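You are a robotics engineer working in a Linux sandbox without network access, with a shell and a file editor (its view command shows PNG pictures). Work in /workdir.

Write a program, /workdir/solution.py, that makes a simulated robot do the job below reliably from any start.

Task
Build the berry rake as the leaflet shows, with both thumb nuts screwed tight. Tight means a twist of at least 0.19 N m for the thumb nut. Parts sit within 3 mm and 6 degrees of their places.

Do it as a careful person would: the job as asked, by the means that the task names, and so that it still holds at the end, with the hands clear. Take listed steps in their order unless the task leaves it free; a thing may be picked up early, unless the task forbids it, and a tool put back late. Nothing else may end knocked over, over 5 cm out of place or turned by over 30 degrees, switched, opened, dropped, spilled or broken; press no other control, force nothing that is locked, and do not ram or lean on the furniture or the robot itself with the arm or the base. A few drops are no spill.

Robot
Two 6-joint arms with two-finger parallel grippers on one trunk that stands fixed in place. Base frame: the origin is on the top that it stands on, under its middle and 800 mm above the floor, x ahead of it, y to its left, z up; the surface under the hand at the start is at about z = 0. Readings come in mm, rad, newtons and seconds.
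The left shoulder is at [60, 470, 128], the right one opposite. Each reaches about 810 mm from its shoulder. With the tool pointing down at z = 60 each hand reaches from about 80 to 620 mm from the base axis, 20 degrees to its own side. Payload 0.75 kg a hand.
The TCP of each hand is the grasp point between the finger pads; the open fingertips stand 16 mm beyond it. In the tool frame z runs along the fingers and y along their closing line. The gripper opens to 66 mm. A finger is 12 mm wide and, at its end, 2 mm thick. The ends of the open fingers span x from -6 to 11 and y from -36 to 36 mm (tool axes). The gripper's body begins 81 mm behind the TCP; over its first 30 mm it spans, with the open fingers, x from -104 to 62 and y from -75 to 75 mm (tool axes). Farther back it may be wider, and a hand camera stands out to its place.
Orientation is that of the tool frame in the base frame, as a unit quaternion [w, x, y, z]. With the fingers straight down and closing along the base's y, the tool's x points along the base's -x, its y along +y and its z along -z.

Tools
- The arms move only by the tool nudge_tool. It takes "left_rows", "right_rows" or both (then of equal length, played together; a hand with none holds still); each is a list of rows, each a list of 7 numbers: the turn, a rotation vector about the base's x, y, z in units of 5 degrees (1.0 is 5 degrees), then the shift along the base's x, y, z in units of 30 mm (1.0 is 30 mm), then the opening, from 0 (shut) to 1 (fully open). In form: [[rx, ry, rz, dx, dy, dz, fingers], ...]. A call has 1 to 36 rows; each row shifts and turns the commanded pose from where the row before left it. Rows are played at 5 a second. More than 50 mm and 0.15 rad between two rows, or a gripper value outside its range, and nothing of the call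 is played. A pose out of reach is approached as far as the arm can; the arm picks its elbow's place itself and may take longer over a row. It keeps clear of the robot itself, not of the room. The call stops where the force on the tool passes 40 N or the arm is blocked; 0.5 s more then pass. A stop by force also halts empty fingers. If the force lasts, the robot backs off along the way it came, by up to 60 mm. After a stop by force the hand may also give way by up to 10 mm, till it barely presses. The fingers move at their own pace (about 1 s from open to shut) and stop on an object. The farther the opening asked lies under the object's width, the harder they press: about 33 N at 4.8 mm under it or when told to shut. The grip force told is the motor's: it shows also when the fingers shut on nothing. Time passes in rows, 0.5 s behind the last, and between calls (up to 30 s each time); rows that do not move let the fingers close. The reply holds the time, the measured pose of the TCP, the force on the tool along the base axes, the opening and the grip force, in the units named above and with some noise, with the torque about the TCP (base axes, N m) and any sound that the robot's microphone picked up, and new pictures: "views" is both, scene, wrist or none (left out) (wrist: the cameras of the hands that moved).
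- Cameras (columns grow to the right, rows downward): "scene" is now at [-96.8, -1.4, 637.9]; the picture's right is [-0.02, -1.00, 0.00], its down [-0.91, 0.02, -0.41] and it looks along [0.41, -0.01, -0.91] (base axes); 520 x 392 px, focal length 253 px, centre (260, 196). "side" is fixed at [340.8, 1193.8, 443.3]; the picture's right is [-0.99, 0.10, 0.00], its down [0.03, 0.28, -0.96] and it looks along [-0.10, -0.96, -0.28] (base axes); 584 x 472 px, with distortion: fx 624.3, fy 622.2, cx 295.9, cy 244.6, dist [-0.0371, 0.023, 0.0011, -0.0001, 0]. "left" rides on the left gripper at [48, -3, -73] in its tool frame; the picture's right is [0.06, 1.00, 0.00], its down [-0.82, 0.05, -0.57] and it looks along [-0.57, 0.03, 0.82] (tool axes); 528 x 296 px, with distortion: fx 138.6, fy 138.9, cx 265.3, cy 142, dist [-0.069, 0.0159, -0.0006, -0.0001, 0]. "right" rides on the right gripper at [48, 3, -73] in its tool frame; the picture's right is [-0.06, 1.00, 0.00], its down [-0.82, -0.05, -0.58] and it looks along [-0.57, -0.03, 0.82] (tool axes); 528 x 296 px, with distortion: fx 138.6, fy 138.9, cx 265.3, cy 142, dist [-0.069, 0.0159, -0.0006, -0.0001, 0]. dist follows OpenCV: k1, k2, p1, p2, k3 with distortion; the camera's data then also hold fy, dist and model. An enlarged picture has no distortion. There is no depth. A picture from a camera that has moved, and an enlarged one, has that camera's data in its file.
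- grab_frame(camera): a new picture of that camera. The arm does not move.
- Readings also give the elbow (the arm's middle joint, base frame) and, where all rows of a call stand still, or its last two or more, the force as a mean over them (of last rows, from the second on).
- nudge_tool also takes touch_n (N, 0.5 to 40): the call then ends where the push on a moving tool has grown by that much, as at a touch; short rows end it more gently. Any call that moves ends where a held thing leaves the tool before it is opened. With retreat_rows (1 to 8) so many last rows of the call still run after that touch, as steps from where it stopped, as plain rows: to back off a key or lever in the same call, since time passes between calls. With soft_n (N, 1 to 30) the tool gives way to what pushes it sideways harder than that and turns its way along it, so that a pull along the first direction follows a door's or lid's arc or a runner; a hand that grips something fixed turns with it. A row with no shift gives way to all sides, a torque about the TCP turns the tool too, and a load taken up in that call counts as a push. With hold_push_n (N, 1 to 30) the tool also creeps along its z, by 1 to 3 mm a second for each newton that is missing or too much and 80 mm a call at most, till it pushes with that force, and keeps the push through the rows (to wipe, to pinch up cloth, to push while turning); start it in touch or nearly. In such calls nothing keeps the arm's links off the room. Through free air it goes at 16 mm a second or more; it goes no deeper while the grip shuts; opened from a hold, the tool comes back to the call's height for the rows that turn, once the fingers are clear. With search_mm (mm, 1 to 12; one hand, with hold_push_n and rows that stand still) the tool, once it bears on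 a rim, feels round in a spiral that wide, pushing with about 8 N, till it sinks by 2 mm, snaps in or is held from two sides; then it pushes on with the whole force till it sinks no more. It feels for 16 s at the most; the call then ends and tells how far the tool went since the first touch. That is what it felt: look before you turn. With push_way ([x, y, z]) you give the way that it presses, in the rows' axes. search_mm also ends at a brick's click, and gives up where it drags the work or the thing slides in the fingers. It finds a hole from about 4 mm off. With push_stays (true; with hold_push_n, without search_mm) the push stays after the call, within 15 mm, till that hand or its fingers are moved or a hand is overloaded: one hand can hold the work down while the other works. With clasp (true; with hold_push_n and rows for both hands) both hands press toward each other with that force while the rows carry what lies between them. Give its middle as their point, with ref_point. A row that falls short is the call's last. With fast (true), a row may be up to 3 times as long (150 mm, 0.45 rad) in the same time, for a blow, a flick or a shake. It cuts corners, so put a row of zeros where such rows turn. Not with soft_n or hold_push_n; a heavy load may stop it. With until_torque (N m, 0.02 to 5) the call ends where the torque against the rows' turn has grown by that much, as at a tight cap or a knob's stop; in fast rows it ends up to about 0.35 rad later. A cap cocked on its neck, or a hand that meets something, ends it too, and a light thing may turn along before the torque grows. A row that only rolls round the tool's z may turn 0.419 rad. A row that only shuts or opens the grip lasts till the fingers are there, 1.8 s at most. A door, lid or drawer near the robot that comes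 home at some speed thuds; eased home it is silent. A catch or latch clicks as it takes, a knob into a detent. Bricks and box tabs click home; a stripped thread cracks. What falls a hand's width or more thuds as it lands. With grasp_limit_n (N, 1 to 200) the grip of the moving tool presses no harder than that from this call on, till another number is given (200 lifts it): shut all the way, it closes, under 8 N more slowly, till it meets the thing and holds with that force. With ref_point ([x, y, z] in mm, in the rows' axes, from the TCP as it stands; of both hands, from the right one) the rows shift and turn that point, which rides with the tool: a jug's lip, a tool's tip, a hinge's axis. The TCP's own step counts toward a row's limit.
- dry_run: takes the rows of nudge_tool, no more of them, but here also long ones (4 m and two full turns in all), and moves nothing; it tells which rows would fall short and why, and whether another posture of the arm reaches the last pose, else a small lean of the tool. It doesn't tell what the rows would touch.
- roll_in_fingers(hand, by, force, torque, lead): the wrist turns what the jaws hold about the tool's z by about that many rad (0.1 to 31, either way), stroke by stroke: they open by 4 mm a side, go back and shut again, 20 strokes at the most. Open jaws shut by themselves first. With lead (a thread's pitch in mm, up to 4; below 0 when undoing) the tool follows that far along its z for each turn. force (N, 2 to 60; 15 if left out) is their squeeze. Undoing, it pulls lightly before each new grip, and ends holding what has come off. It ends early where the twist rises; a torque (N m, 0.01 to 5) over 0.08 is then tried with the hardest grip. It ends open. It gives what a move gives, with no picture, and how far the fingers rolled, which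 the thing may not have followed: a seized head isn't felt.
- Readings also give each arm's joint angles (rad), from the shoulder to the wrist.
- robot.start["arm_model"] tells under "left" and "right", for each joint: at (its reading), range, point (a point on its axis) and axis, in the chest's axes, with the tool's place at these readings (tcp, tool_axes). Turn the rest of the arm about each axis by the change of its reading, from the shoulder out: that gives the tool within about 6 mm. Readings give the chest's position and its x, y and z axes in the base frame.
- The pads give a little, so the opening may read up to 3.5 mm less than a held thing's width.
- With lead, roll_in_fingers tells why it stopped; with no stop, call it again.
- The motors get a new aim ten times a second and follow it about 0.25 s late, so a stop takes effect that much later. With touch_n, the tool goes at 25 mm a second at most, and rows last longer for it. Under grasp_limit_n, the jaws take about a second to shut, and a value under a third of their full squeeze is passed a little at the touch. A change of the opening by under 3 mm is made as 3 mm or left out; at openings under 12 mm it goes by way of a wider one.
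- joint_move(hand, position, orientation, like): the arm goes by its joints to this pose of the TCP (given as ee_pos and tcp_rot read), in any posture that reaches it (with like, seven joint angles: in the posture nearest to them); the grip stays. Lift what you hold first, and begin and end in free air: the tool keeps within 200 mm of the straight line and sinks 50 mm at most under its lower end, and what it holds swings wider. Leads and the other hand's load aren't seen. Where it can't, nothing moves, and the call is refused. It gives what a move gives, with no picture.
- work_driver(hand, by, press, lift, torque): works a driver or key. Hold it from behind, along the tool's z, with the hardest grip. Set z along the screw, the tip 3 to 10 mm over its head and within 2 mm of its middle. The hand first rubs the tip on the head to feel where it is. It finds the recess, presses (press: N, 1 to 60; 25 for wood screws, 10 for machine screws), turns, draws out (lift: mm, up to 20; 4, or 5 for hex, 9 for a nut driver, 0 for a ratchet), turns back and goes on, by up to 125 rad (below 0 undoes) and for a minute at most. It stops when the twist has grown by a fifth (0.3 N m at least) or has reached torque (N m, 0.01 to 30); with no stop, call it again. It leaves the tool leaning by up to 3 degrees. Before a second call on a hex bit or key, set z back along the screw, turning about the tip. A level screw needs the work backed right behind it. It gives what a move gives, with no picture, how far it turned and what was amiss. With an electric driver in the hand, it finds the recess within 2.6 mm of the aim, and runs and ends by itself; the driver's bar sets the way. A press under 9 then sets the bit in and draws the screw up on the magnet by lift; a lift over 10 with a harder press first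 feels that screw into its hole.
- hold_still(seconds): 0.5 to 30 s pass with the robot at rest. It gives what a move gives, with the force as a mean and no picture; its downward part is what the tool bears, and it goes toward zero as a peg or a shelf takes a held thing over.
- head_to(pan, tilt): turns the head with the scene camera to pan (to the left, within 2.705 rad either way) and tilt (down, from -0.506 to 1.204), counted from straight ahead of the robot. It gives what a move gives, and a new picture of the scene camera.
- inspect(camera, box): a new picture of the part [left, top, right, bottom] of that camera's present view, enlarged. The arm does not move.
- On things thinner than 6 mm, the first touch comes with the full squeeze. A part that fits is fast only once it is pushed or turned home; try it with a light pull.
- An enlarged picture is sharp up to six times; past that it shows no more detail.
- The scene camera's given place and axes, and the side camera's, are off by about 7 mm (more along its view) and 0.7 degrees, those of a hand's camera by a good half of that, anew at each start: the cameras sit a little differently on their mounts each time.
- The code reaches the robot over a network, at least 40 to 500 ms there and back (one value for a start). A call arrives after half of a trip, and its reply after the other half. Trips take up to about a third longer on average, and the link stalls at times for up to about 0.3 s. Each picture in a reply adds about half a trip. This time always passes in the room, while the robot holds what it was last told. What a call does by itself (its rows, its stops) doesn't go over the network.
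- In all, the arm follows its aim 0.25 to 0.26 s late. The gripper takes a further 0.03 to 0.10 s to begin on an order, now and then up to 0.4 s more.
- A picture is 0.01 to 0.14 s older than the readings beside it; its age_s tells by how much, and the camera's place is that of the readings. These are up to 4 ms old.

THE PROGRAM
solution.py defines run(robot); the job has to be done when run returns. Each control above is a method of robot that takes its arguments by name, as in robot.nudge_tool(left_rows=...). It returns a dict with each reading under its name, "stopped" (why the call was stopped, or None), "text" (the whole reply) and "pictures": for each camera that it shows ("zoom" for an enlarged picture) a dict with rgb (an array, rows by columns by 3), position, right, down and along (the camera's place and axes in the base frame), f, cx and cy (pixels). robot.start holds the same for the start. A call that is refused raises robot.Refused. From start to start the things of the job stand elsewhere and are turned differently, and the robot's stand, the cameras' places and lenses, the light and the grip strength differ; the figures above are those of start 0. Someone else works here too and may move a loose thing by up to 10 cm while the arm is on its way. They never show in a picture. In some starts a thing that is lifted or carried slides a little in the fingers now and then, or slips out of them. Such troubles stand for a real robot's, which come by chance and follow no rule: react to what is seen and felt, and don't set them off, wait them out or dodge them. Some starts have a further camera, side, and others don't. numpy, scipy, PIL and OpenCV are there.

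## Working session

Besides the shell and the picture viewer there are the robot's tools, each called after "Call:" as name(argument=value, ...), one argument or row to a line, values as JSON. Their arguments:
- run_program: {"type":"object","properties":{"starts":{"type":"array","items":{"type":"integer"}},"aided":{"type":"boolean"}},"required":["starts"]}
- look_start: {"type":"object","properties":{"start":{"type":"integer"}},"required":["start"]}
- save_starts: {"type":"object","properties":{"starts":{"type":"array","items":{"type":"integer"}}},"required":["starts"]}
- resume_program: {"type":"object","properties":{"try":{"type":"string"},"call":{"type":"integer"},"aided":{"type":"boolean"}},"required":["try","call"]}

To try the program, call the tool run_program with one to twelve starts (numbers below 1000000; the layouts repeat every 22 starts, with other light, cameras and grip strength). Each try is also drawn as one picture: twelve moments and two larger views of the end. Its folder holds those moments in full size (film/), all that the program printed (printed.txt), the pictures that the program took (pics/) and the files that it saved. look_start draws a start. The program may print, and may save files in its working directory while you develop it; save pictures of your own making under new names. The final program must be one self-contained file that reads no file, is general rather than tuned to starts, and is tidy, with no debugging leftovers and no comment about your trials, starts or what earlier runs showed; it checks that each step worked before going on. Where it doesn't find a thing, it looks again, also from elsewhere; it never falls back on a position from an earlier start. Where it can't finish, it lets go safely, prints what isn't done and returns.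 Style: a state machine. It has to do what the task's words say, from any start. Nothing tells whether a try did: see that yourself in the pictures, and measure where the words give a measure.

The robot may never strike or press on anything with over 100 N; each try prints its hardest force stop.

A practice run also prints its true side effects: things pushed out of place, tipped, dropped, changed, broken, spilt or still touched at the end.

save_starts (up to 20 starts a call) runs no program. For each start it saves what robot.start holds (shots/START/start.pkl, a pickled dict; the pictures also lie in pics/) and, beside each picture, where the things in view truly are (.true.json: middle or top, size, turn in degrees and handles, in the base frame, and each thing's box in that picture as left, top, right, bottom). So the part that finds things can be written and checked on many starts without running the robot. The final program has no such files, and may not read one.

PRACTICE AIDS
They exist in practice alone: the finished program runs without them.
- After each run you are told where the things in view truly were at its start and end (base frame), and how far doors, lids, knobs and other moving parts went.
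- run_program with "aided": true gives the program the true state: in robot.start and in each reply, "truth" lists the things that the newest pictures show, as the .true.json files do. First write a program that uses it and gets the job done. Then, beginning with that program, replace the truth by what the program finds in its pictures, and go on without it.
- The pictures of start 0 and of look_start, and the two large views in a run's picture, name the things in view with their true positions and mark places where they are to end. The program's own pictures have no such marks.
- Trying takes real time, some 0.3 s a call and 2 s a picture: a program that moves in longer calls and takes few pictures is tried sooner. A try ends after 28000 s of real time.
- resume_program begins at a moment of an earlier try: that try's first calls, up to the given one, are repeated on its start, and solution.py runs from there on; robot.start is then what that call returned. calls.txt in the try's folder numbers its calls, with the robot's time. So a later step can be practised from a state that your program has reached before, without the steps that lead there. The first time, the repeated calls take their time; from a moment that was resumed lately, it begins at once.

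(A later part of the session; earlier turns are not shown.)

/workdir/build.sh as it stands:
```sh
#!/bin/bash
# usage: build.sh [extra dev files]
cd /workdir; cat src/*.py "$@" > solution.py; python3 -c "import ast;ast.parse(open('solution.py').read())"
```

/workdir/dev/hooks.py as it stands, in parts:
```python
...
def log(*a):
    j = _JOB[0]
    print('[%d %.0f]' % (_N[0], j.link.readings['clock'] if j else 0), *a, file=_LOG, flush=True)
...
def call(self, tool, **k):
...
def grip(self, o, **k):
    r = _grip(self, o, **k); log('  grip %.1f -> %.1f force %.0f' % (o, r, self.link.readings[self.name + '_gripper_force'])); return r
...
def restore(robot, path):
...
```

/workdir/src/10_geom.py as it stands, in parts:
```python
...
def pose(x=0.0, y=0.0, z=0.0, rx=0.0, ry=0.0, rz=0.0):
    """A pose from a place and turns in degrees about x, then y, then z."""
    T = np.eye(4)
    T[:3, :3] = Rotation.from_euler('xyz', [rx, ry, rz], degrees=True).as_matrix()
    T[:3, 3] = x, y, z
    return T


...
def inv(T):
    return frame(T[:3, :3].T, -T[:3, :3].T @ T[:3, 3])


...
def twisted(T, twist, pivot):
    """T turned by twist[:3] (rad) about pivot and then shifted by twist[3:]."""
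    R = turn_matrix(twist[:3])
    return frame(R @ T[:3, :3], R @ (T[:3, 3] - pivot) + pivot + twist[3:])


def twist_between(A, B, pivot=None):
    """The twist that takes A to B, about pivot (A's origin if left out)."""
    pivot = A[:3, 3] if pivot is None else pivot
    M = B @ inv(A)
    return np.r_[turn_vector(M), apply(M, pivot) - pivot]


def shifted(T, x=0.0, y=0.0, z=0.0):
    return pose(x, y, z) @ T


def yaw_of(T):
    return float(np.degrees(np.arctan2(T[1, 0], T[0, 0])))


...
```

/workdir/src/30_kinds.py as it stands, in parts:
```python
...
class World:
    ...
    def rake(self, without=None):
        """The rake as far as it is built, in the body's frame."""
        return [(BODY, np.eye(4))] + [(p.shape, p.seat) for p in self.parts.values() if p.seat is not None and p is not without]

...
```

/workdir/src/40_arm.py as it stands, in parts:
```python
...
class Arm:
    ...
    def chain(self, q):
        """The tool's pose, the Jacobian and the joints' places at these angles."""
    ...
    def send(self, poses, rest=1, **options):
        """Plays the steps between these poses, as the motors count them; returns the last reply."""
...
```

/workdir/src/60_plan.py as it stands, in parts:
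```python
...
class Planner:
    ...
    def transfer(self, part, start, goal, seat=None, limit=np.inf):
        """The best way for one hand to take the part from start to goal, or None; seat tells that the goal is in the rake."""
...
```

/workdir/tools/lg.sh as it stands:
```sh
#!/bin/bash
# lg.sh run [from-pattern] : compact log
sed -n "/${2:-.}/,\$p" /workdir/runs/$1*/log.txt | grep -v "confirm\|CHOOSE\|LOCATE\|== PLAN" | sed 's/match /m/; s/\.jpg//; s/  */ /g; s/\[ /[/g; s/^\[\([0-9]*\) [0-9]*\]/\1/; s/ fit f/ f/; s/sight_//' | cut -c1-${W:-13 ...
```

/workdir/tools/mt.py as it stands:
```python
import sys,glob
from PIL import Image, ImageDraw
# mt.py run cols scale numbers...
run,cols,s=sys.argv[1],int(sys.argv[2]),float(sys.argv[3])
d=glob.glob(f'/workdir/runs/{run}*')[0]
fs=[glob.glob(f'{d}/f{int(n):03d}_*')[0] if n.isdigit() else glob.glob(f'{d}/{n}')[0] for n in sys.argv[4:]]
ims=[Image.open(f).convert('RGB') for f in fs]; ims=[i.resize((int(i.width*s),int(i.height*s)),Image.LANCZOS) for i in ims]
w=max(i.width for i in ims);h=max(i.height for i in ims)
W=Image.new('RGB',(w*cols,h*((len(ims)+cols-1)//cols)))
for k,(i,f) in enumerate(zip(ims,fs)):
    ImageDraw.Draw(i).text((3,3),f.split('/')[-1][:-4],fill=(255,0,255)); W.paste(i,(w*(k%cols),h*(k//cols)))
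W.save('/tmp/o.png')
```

```bash
cd /workdir; ls runs/015_start16/*.pkl; cat > dev/x1.py <<'EOF'
def truth(job, names=('nut', 'body')):
    r = job.link.call('grab_frame', camera='scene')
    t = r.get('truth') or []
    log('   TRUE', [(x['centre'], x['yaw']) for x in (t if isinstance(t, list) else t['things']) if any(n in x['name'] for n in names) and x['centre'][2] > 30])
def roll(arm, deg, rows, rest=0, **o):
    axis = arm.aim[:3, 2].copy(); P = [arm.aim]
    for k in range(rows): P.append(twisted(P[-1], np.r_[axis * np.radians(deg) / rows, 0, 0, 0], P[-1][:3, 3]))
    return arm.send(P, rest=rest, **o)
def run(robot):
    job, st = restore(robot, '/workdir/runs/015_start16/state_620.pkl')
    h = job.hand; arm = h.arm; seat = job.transfer.seat
    psi = lambda: yaw_of(inv(job.world.body) @ arm.tool @ pose(ry=180))
    log('psi', psi(), (inv(job.world.body) @ arm.tool)[:3, 3], arm.lag())
    for k in range(6):
        arm.grip(0); q = arm.q[5]
        for i in range(8):
            arm.send([arm.aim, shifted(arm.aim, z=-1.5)], rest=3)
            if arm.force[2] > 13: break
        log('pressed', i + 1, arm.force, (inv(job.world.body) @ arm.tool)[:3, 3])
        out = []
        for j in range(12):
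            r = roll(arm, 5, 1, rest=1)
            lag = np.degrees(twist_between(arm.chain(arm.q)[0], arm.aim)[:3] @ arm.aim[:3, 2])
            out.append('%.0f:%.2f/%.2f' % (np.degrees(arm.q[5] - q), r['right_moment'][2], lag))
        log(k, ' '.join(out), 'open', arm.opening, arm.force)
        truth(job)
        arm.send([arm.aim, shifted(arm.aim, z=1.5 * (i + 1))], rest=1)
        arm.grip(30)
        roll(arm, psi() - 120.3, 8)
        log('psi', psi(), (inv(job.world.body) @ arm.tool)[:3, 3], arm.lag())
EOF
./build.sh dev/hooks.py dev/x1.py
```

```text
runs/015_start16/drives.pkl
runs/015_start16/state_599.pkl
runs/015_start16/state_603.pkl
runs/015_start16/state_607.pkl
runs/015_start16/state_612.pkl
runs/015_start16/state_616.pkl
runs/015_start16/state_620.pkl
runs/015_start16/state_624.pkl
runs/015_start16/state_627.pkl
```

Call:
resume_program(
  try="015_start16",
  call=620,
  aided=true,
)

```text
start 16: the program crashed; ended at 1155 s after 99 calls; force stops 0; side effects: rake handle is still touched; rake nut is still touched; picture: runs/016_start16/film.png
truly, at the start (base frame, mm): steel comb middle [263.0, -105.0, 20.0], turned -90.0 degrees; red side middle [383.0, -15.0, 41.0], turned -90.0 degrees; red side middle [328.0, -15.0, 41.0], turned -90.0 degrees; blue gate middle [223.0, -405.0, 30.0], turned -90.0 degrees; top board middle [363.0, -427.0, 28.0], turned -90.0 degrees; rake handle middle [346.0, -555.0, 42.0], turned 0.0 degrees; thumb nut middle [175.0, -82.0, 10.0], turned -19.0 degrees; thumb nut middle [271.0, -16.0, 21.0], turned 47.0 degrees; measuring jug middle [475.0, 440.0, 73.0], turned 0.0 degrees; plant label middle [328.0, 435.0, 1.0], turned -90.0 degrees; ball of twine middle [316.0, 347.0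, 35.0], turned -96.0 degrees; dry leaf middle [426.0, 639.0, 2.0], turned -48.0 degrees; potting scoop middle [220.0, 346.0, 21.0], turned -91.0 degrees; measuring spoon middle [510.0, 306.0, 4.0], turned -25.0 degrees; small spray bottle trigger middle [280.0, -714.0, 180.0], turned to -0.0 degrees (shut 0.0, open 20.0); mycorrhizae pouch middle [459.0, 178.0, 54.0], turned -121.0 degrees
truly, at the end (base frame, mm): steel comb middle [246.0, -309.0, 30.0], turned -70.0 degrees; red side middle [267.0, -231.0, 51.0], turned 21.0 degrees; red side middle [312.0, -354.0, 51.0], turned 20.0 degrees; blue gate middle [299.0, -288.0, 60.0], turned -70.0 degrees; top board middle [319.0, -281.0, 84.0], turned -69.0 degrees; rake handle middle [333.0, -276.0, 118.0], turned -70.0 degrees; thumb nut middle [175.0, -82.0, 10.0], turned -17.0 degrees; thumb nut middle [351.0, -323.0, 102.0], turned -168.0 degrees; rake body middle [320.0, -281.0, 62.0], turned -70.0 degrees; rake parts board middle [298.0, -255.0, 15.0], turned -90.0 degrees; berry rake leaflet middle [525.0, -355.0, 133.0], turned -90.0 degrees; potting scoop middle [220.0, 346.0, 21.0], turned -91.0 degrees; ball of twine middle [316.0, 347.0, 35.0], turned -96.0 degrees; plant label middle [328.0, 435.0, 1.0], turned -90.0 degrees; measuring jug middle [475.0, 440.0, 73.0], turned 0.0 degrees; small spray bottle middle [270.0, -685.0, 112.0], turned 110.0 degrees
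truly, parts that move: small spray bottle trigger turns from 0 (shut) to 20 (open) degrees: -0 at the start, -0 to -0 on the way, -0 at the end
Traceback (most recent call last):
  File "solution.py", line 1812, in run
    arm.send([arm.aim, shifted(arm.aim, z=-1.5)], rest=3)
    ~~~~~~~~^^^^^^^^^^^^^^^^^^^^^^^^^^^^^^^^^^^^^^^^^^^^^
  File "solution.py", line 895, in send
    raise Setback('the %s arm was stopped: %s' % (self.name, reply['stopped']))
<run_path>.Setback: the right arm was stopped: stopped in row 1 (right hand): the held thing left the tool; the commanded pose is now the measured one
```

```bash
cd /workdir; cat runs/016_start16/log.txt | grep -v "grip " | cut -c1-260
```

```text
[620 1008] psi 119.9830558185413 [  9.53 -50.14 106.2 ] -1.6950758483033184
[627 1020] pressed 6 [-2.6 -1.3 14.8] [ 11.6  -49.43 106.  ]
[639 1036] 0 5:0.05/-0.35 10:0.09/-0.07 15:0.11/-0.32 20:0.10/-0.29 25:0.08/-0.23 30:0.08/-0.07 35:0.12/-0.40 40:0.13/-0.18 45:0.14/-0.17 50:0.13/-0.22 55:0.17/-0.01 60:0.14/0.08 open 24.4 [1.4 0.4 9. ]
[640 1036]    TRUE [([338.0, -309.0, 103.0], -163.0), ([325.0, -259.0, 62.0], -92.0)]
[643 1042] psi 119.61008182821256 [  9.17 -50.94 106.67] -1.2521645691054601
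[650 1054] pressed 6 [-3.7 -1.3 16.1] [ 11.29 -49.9  106.39]
[662 1070] 1 4:0.12/-0.26 9:0.19/0.22 14:0.21/0.09 19:0.19/0.10 24:0.24/0.15 29:0.28/0.07 34:0.33/0.36 39:0.33/0.16 44:0.39/0.72 49:0.31/0.11 55:0.26/-0.12 60:0.23/-0.19 open 24.8 [1.4 0.4 6.7]
[663 1070]    TRUE [([338.0, -309.0, 102.0], 156.0), ([325.0, -259.0, 62.0], -92.0)]
[666 1076] psi 119.7201570082057 [  9.24 -50.   107.31] -0.619264696982583
[673 1088] pressed 6 [-2.7 -1.5 14.6] [ 11.19 -49.37 106.81]
[685 1103] 2 4:0.09/-0.27 9:0.26/0.20 14:0.33/0.67 19:0.33/0.46 24:0.33/0.57 29:0.23/-0.01 34:0.18/0.21 40:0.18/-0.19 44:0.25/0.19 49:0.36/0.43 54:0.37/0.38 59:0.27/0.33 open 24.8 [4.5 2.4 6.8]
[686 1103]    TRUE [([337.0, -310.0, 102.0], 148.0), ([326.0, -259.0, 62.0], -95.0)]
[689 1109] psi 119.69795835272137 [  7.44 -49.98 105.99] -1.9272036261475165
[696 1121] pressed 6 [-1.  -0.8 13.3] [ 11.33 -48.79 105.49]
[708 1137] 3 4:0.25/0.31 9:0.17/0.00 14:0.19/-0.23 19:0.33/0.33 24:0.34/0.48 29:0.40/0.64 34:0.33/0.84 40:0.16/0.11 45:0.20/-0.07 49:0.29/0.84 55:0.07/-0.05 59:0.63/0.92 open 18.0 [4.6 1.8 6.5]
[709 1137]    TRUE [([330.0, -317.0, 102.0], 138.0), ([325.0, -266.0, 62.0], -100.0)]
[712 1143] psi 119.41468735660126 [ 10.29 -52.3  107.19] -0.7520376087355913
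[719 1155] STOPPED nudge_tool stopped in row 1 (right hand): the held thing left the tool; the commanded pose is now the measured one
```

```bash
cd /workdir
cat > dev/x1.py <<'EOF'
def truth(job, names=('nut', 'body')):
    r = job.link.call('grab_frame', camera='scene')
    t = r.get('truth') or []
    log('   TRUE', [(x['centre'], x['yaw']) for x in (t if isinstance(t, list) else t['things']) if any(n in x['name'] for n in names) and x['centre'][2] > 30])
def roll(arm, deg, rows, rest=0, lead=0, **o):
    axis = arm.aim[:3, 2].copy(); P = [arm.aim] * (1 + lead)
    for k in range(rows): P.append(twisted(P[-1], np.r_[axis * np.radians(deg) / rows, 0, 0, 0], P[-1][:3, 3]))
    return arm.send(P, rest=rest, **o)
def run(robot):
    job, st = restore(robot, '/workdir/runs/015_start16/state_620.pkl')
    h = job.hand; arm = h.arm; seat = job.transfer.seat
    psi = lambda: yaw_of(inv(job.world.body) @ arm.tool @ pose(ry=180))
    def show(tag, r): log(tag, 'psi %.1f' % psi(), 'M', r['right_moment'][2], 'F', arm.force, 'open', arm.opening, (inv(job.world.body) @ arm.tool)[:3, 3].round(1), r['stopped'], [l for l in r['text'].split('\n') if not l.startswith(('left_', 'right_', 'chest', 'head', 'clock', 'stopped'))])
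    def back():
        arm.grip(30)
        roll(arm, -30 * int((122 - psi()) / 30) - 0.5, 8, rest=1)
        log('back psi %.1f' % psi(), (inv(job.world.body) @ arm.tool)[:3, 3].round(1))
    for k in range(3):
        arm.grip(0)
        r = roll(arm, 60.5, 8, until_torque=0.08); show('run', r); truth(job)
        back()
        if r['stopped']: break
    for tq in (0.15, 0.2, 0.2, 0.25, 0.25, 0.3):
        arm.grip(0)
        r = roll(arm, 48, 16, lead=12, until_torque=tq, hold_push_n=8); show('tight %.2f' % tq, r); truth(job)
        back()
EOF
./build.sh dev/hooks.py dev/x1.py
```

```text
(no output)
```

Call:
resume_program(
  try="015_start16",
  call=620,
  aided=true,
)

```text
start 16: the program ran to its end; ended at 1093 s after 35 calls; force stops 0; side effects: rake handle is still touched; picture: runs/017_start16/film.png
truly, at the start (base frame, mm): steel comb middle [263.0, -105.0, 20.0], turned -90.0 degrees; red side middle [383.0, -15.0, 41.0], turned -90.0 degrees; red side middle [328.0, -15.0, 41.0], turned -90.0 degrees; blue gate middle [223.0, -405.0, 30.0], turned -90.0 degrees; top board middle [363.0, -427.0, 28.0], turned -90.0 degrees; rake handle middle [346.0, -555.0, 42.0], turned 0.0 degrees; thumb nut middle [175.0, -82.0, 10.0], turned -19.0 degrees; thumb nut middle [271.0, -16.0, 21.0], turned 47.0 degrees; measuring jug middle [475.0, 440.0, 73.0], turned 0.0 degrees; plant label middle [328.0, 435.0, 1.0], turned -90.0 degrees; ball of twine middle [316.0, 347.0, 35.0], turned -96.0 degrees; dry leaf middle [426.0, 639.0, 2.0], turned -48.0 degrees; potting scoop middle [220.0, 346.0, 21.0], turned -91.0 degrees; measuring spoon middle [510.0, 306.0, 4.0], turned -25.0 degrees; small spray bottle trigger middle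 [280.0, -714.0, 180.0], turned to -0.0 degrees (shut 0.0, open 20.0); mycorrhizae pouch middle [459.0, 178.0, 54.0], turned -121.0 degrees
truly, at the end (base frame, mm): steel comb middle [246.0, -266.0, 30.0], turned -83.0 degrees; red side middle [284.0, -195.0, 51.0], turned 7.0 degrees; red side middle [299.0, -325.0, 51.0], turned 7.0 degrees; blue gate middle [301.0, -259.0, 60.0], turned -83.0 degrees; top board middle [323.0, -256.0, 84.0], turned -83.0 degrees; rake handle middle [338.0, -255.0, 118.0], turned -83.0 degrees; thumb nut middle [175.0, -82.0, 10.0], turned -18.0 degrees; thumb nut middle [344.0, -304.0, 102.0], turned 172.0 degrees; rake body middle [324.0, -256.0, 62.0], turned -83.0 degrees; rake parts board middle [298.0, -255.0, 15.0], turned -90.0 degrees; berry rake leaflet middle [525.0, -355.0, 133.0], turned -90.0 degrees; potting scoop middle [220.0, 346.0, 21.0], turned -91.0 degrees; ball of twine middle [316.0, 347.0, 35.0], turned -96.0 degrees; plant label middle [328.0, 435.0, 1.0], turned -90.0 degrees; measuring jug middle [475.0, 440.0, 73.0], turned 0.0 degrees; small spray bottle middle [270.0, -685.0, 112.0], turned 110.0 degrees
truly, parts that move: small spray bottle trigger turns from 0 (shut) to 20 (open) degrees: -0 at the start, -0 to -0 on the way, -0 at the end
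```

```bash
cd /workdir; cat runs/017_start16/log.txt | grep -v "grip \|STOPPED" | cut -c1-260
```

```text
[622 1015] run psi 60.3 M -0.1 F [0.7 0.2 0.5] open 24.4 [ 13.1 -50.8 106. ] stopped in row 8 (right hand): the torque grew by the amount asked; the commanded pose is now the measured one ["right joints allow a turn about the tool's z of: [3.491, -2.443]"]
[623 1015]    TRUE [([335.0, -311.0, 103.0], -164.0), ([323.0, -260.0, 62.0], -93.0)]
[625 1020] back psi 121.3 [ 11.2 -51.3 105.3]
[627 1028] tight 0.15 psi 100.9 M -0.09 F [-0.8 -0.1  2.3] open 24.4 [ 14.1 -49.8 104.9] stopped in row 20 (right hand): the torque grew by the amount asked; the commanded pose is now the measured one ["right joints allow a turn about the tool's z of: [4.189, 
[628 1028]    TRUE [([339.0, -309.0, 102.0], 177.0), ([326.0, -259.0, 62.0], -92.0)]
[630 1033] back psi 102.0 [ 14.  -50.1 104.9]
[632 1040] tight 0.20 psi 90.0 M -0.17 F [1.  1.7 4.1] open 24.4 [ 15.1 -49.5 104.4] stopped in row 18 (right hand): the torque grew by the amount asked; the commanded pose is now the measured one ["right joints allow a turn about the tool's z of: [4.014, -1.9
[633 1040]    TRUE [([339.0, -309.0, 102.0], 168.0), ([326.0, -258.0, 62.0], -92.0)]
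[635 1045] back psi 121.2 [ 14.  -49.4 104.5]
[637 1051] tight 0.20 psi 116.0 M -0.17 F [1.6 0.  1.7] open 24.4 [ 15.8 -47.8 104.2] stopped in row 15 (right hand): the torque grew by the amount asked; the commanded pose is now the measured one ["right joints allow a turn about the tool's z of: [4.363, -1.
[638 1051]    TRUE [([341.0, -307.0, 102.0], 164.0), ([330.0, -256.0, 62.0], -94.0)]
[640 1056] back psi 116.6 [ 16.2 -48.  104.3]
[642 1062] tight 0.25 psi 110.8 M -0.14 F [2.2 1.3 1.7] open 24.4 [ 16.5 -48.1 103.7] stopped in row 15 (right hand): the torque grew by the amount asked; the commanded pose is now the measured one ["right joints allow a turn about the tool's z of: [4.363, -1.
[643 1062]    TRUE [([342.0, -307.0, 102.0], 159.0), ([331.0, -256.0, 62.0], -94.0)]
[645 1067] back psi 111.7 [ 16.7 -48.4 103.7]
[647 1077] tight 0.25 psi 64.8 M 0.28 F [-1.4 -1.   9.1] open 24.8 [ 19.3 -47.6  98.9] None ["right joints allow a turn about the tool's z of: [3.491, -2.443]"]
[648 1077]    TRUE [([342.0, -306.0, 102.0], 151.0), ([332.0, -255.0, 62.0], -95.0)]
[650 1082] back psi 94.2 [ 18.4 -46.7  94.6]
[652 1088] tight 0.30 psi 89.7 M -0.34 F [-0.4  0.3  1.9] open 25.6 [ 19.4 -47.   92.9] stopped in row 16 (right hand): the torque grew by the amount asked; the commanded pose is now the measured one ["right joints allow a turn about the tool's z of: [4.014, -
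[653 1088]    TRUE [([344.0, -306.0, 102.0], 159.0), ([329.0, -256.0, 62.0], -90.0)]
[655 1092] back psi 120.1 [ 19.  -48.1  92.8]
```

```bash
cd /workdir
grep -h " sink " runs/010*/log.txt runs/012*/log.txt | sed 's/  */ /g; s/\[ /[/g' | awk '{print $1,$4,$NF}' | tr -d '[]' | tr '\n' ';' | cut -c1-3000
```

```text
108 want 3.8;109 want 7.1;121 want 0.7;122 want 10.3;123 want 1.3;124 want 3.8;125 want 2.2;126 want 2.2;127 want 1.7;128 want 6.9;129 want 14.7;192 want 2.4;193 want ;194 want 2.7;195 want 2.7;196 want 4.2;248 want 4.4;249 want 7.3;258 want 2.6;259 want 5.3;260 want 4.1;261 want 5.1;262 want ;263 want 16.1;289 want 2.4;290 want 1.9;291 want 3.6;292 want 7.2;293 want 13.7;321 want 1.9;322 want 4.7;323 want 6.2;324 want 7.5;325 want 10.8;335 want 1.5;336 want 2.4;337 want 4.4;338 want 4.3;339 want 8.3;340 want 14.3;356 want 1.7;357 want 2.1;358 want 4.4;359 want 5.4;360 want 6.7;361 want 15.2;362 want 16.6;384 want 2.2;385 want 2.5;386 want 4.7;387 want 6.5;388 want 6.4;389 want 14.1;390 want 17.7;403 want 1.3;404 want 3.3;405 want 5.3;406 want 5.1;407 want 6.7;408 want 14.6;409 want 16.7;229 3.0>1.3 3.;230 3.0>0.2 7.;240 3.0>0.6 5.;241 3.0>0.0 10.;248 3.0>1.8 2.;249 3.0>0.6 4.;260 3.0>0.1 2.;261 3.0>3.0 1.;262 2.7>4.1 -0.;268 3.0>1.5 2.;269 3.0>1.9 2.;270 2.1>1.6 4.;304 3.0>2.4 3.;305 3.0>4.1 2.;306 3.0>2.6 2.;307 1.0>0.2 3.;345 3.0>2.6 4.;346 3.0>0.7 10.;347 3.0>6.0 3.;348 3.0>3.2 3.;349 3.0>3.2 3.;350 3.0>3.1 4.;351 3.0>1.9 9.;352 3.0>0.1 12.;353 3.0>4.4 5.;354 3.0>1.1 9.;355 3.0>4.7 5.;356 3.0>3.8 4.;398 3.0>1.9 3.;399 3.0>2.1 4.;400 3.0>3.4 1.;401 3.0>2.8 2.;402 3.0>2.9 2.;403 3.0>2.1 2.;404 3.0>2.9 2.;405 3.0>2.8 3.;406 3.0>0.3 11.;407 3.0>0.2 15.;421 3.0>1.1 2.;422 3.0>1.8 2.;423 3.0>2.7 3.;424 3.0>3.2 3.;425 3.0>2.1 3.;426 3.0>2.9 2.;427 3.0>4.7 3.;428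 3.0>2.2 3.;429 3.0>0.2 10.;430 3.0>0.0 15.;
```

```bash
cd /workdir; tools/lg.sh 012 "PICK top" | grep -v " sink " | head -42; python3 tools/mt.py 012 3 0.6 29 31 32 39 41 43
```

```text
315 == PICK top right cost 3.3 lean 0 yaw 90 ->[323.46 -259.05 78.31]
318 f025_part m0.79 n 161 [0.3 0.29 -0.03 -0.19 0.06 0.17]
320 f026_part m0.77 n 150 [-0.01 0.06 0.01 0.08 -0.26 0.04]
324 grip 0.0 -> 56.8 force 34
326 f027_held m0.67 n 143 [-0.01 -0.13 -0.05 0.17 -0.1 0.03]
326 == FIT 
331 f028_held m0.68 n 227 [-0.23 -0.02 -0.12 -0.04 0.03 0.06]
332 f029_rake m0.69 n 716 [0.54 0.22 0.19 -0.15 0.43 0.89]
335 f030_held m0.69 n 227 [-0.12 -0.17 0.03 0. 0.01 0.1 ]
336 f031_rake m0.70 n 700 [-0.07 -0.06 0.13 2.37 -0.21 0.75]
344 settle True 8 [[-0.5, -0.4, 0.1], [-0.6, -0.4, -0.2]]
357 grip 66.0 -> 66.0 force 0
358 == VERIFY 
360 f032_rake m0.69 n 901 [-0.04 -0.05 -0.14 -0.69 -0.5 -0.59]
360 f033_check_seated m0.68 n 140 [0.02 -0.27 0.06 -0.34 0.26 -0.22]
360 PRINT the top sits 0.5 mm and 0.3 degrees off its place
364 == PICK handle right cost 0.0 lean 0 yaw 90 ->[339.42 -259.07 88.82]
367 f035_part m0.72 n 246 [-0.05 -0.1 -0.09 0.43 0.36 0.97]
370 f036_part m0.73 n 255 [0.05 -0.04 -0.01 0. -0.11 -0.22]
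376 grip 0.0 -> 20.8 force 33
378 f037_held m0.74 n 244 [0.13 -0.07 -0.06 0.07 -0.03 -0.11]
378 == FIT 
383 f038_held m0.63 n 482 [0.11 -0.22 0.04 -0.02 -0.04 -0.16]
384 f039_rake m0.55 n 627 [0.23 -0.7 0.04 0.41 0.53 1. ]
387 f040_held m0.65 n 485 [-0.02 0.1 -0.01 0.06 -0.01 0.04]
388 f041_rake m0.55 n 593 [0.1 -0.16 0.07 0.44 -0.02 0.54]
397 settle True 9 [[-0.2, -0.2, 0.1], [-0.4, -0.2, -0.1]]
412 f042_held m0.62 n 482 [-0.24 -1.09 -0.03 -0.08 0.01 0.05]
413 f043_rake m0.56 n 581 [-0.01 0.05 0.23 -1.76 -0.28 0.01]
420 settle True 7 [[-0.2, -0.6, -0.1], [-0.2, -0.6, -0.2]]
432 grip 30.0 -> 29.8 force 0
433 == VERIFY 
435 f044_rake m0.58 n 836 [0.02 0.35 0.06 -1.53 -0.72 0.13]
435 f045_check_seated m0.69 n 248 [-0.2 0.29 0.15 -0.45 -0.29 -0.09]
435 PRINT the handle sits 0.5 mm and 0.4 degrees off its place
440 == PICK second nut right cost 0.0 lean 0 yaw 91 ->[336.53 -310.43 95.12]
443 f048_part m0.74 n 61 [-0.07 0.07 -0.45 -1.2 -0.05 1.3 ]
446 f049_part m0.66 n 61 [0. 0.1 -0.16 0.15 -0.05 0.19]
455 settle True 7 [[-0.5, -1.0, -0.8]]
456 grip 0.0 -> 24.2 force 33
458 f050_held m0.66 n 55 [0.41 -0.23 -0.05 0.07 -0. -0.48]
458 == FIT 
```

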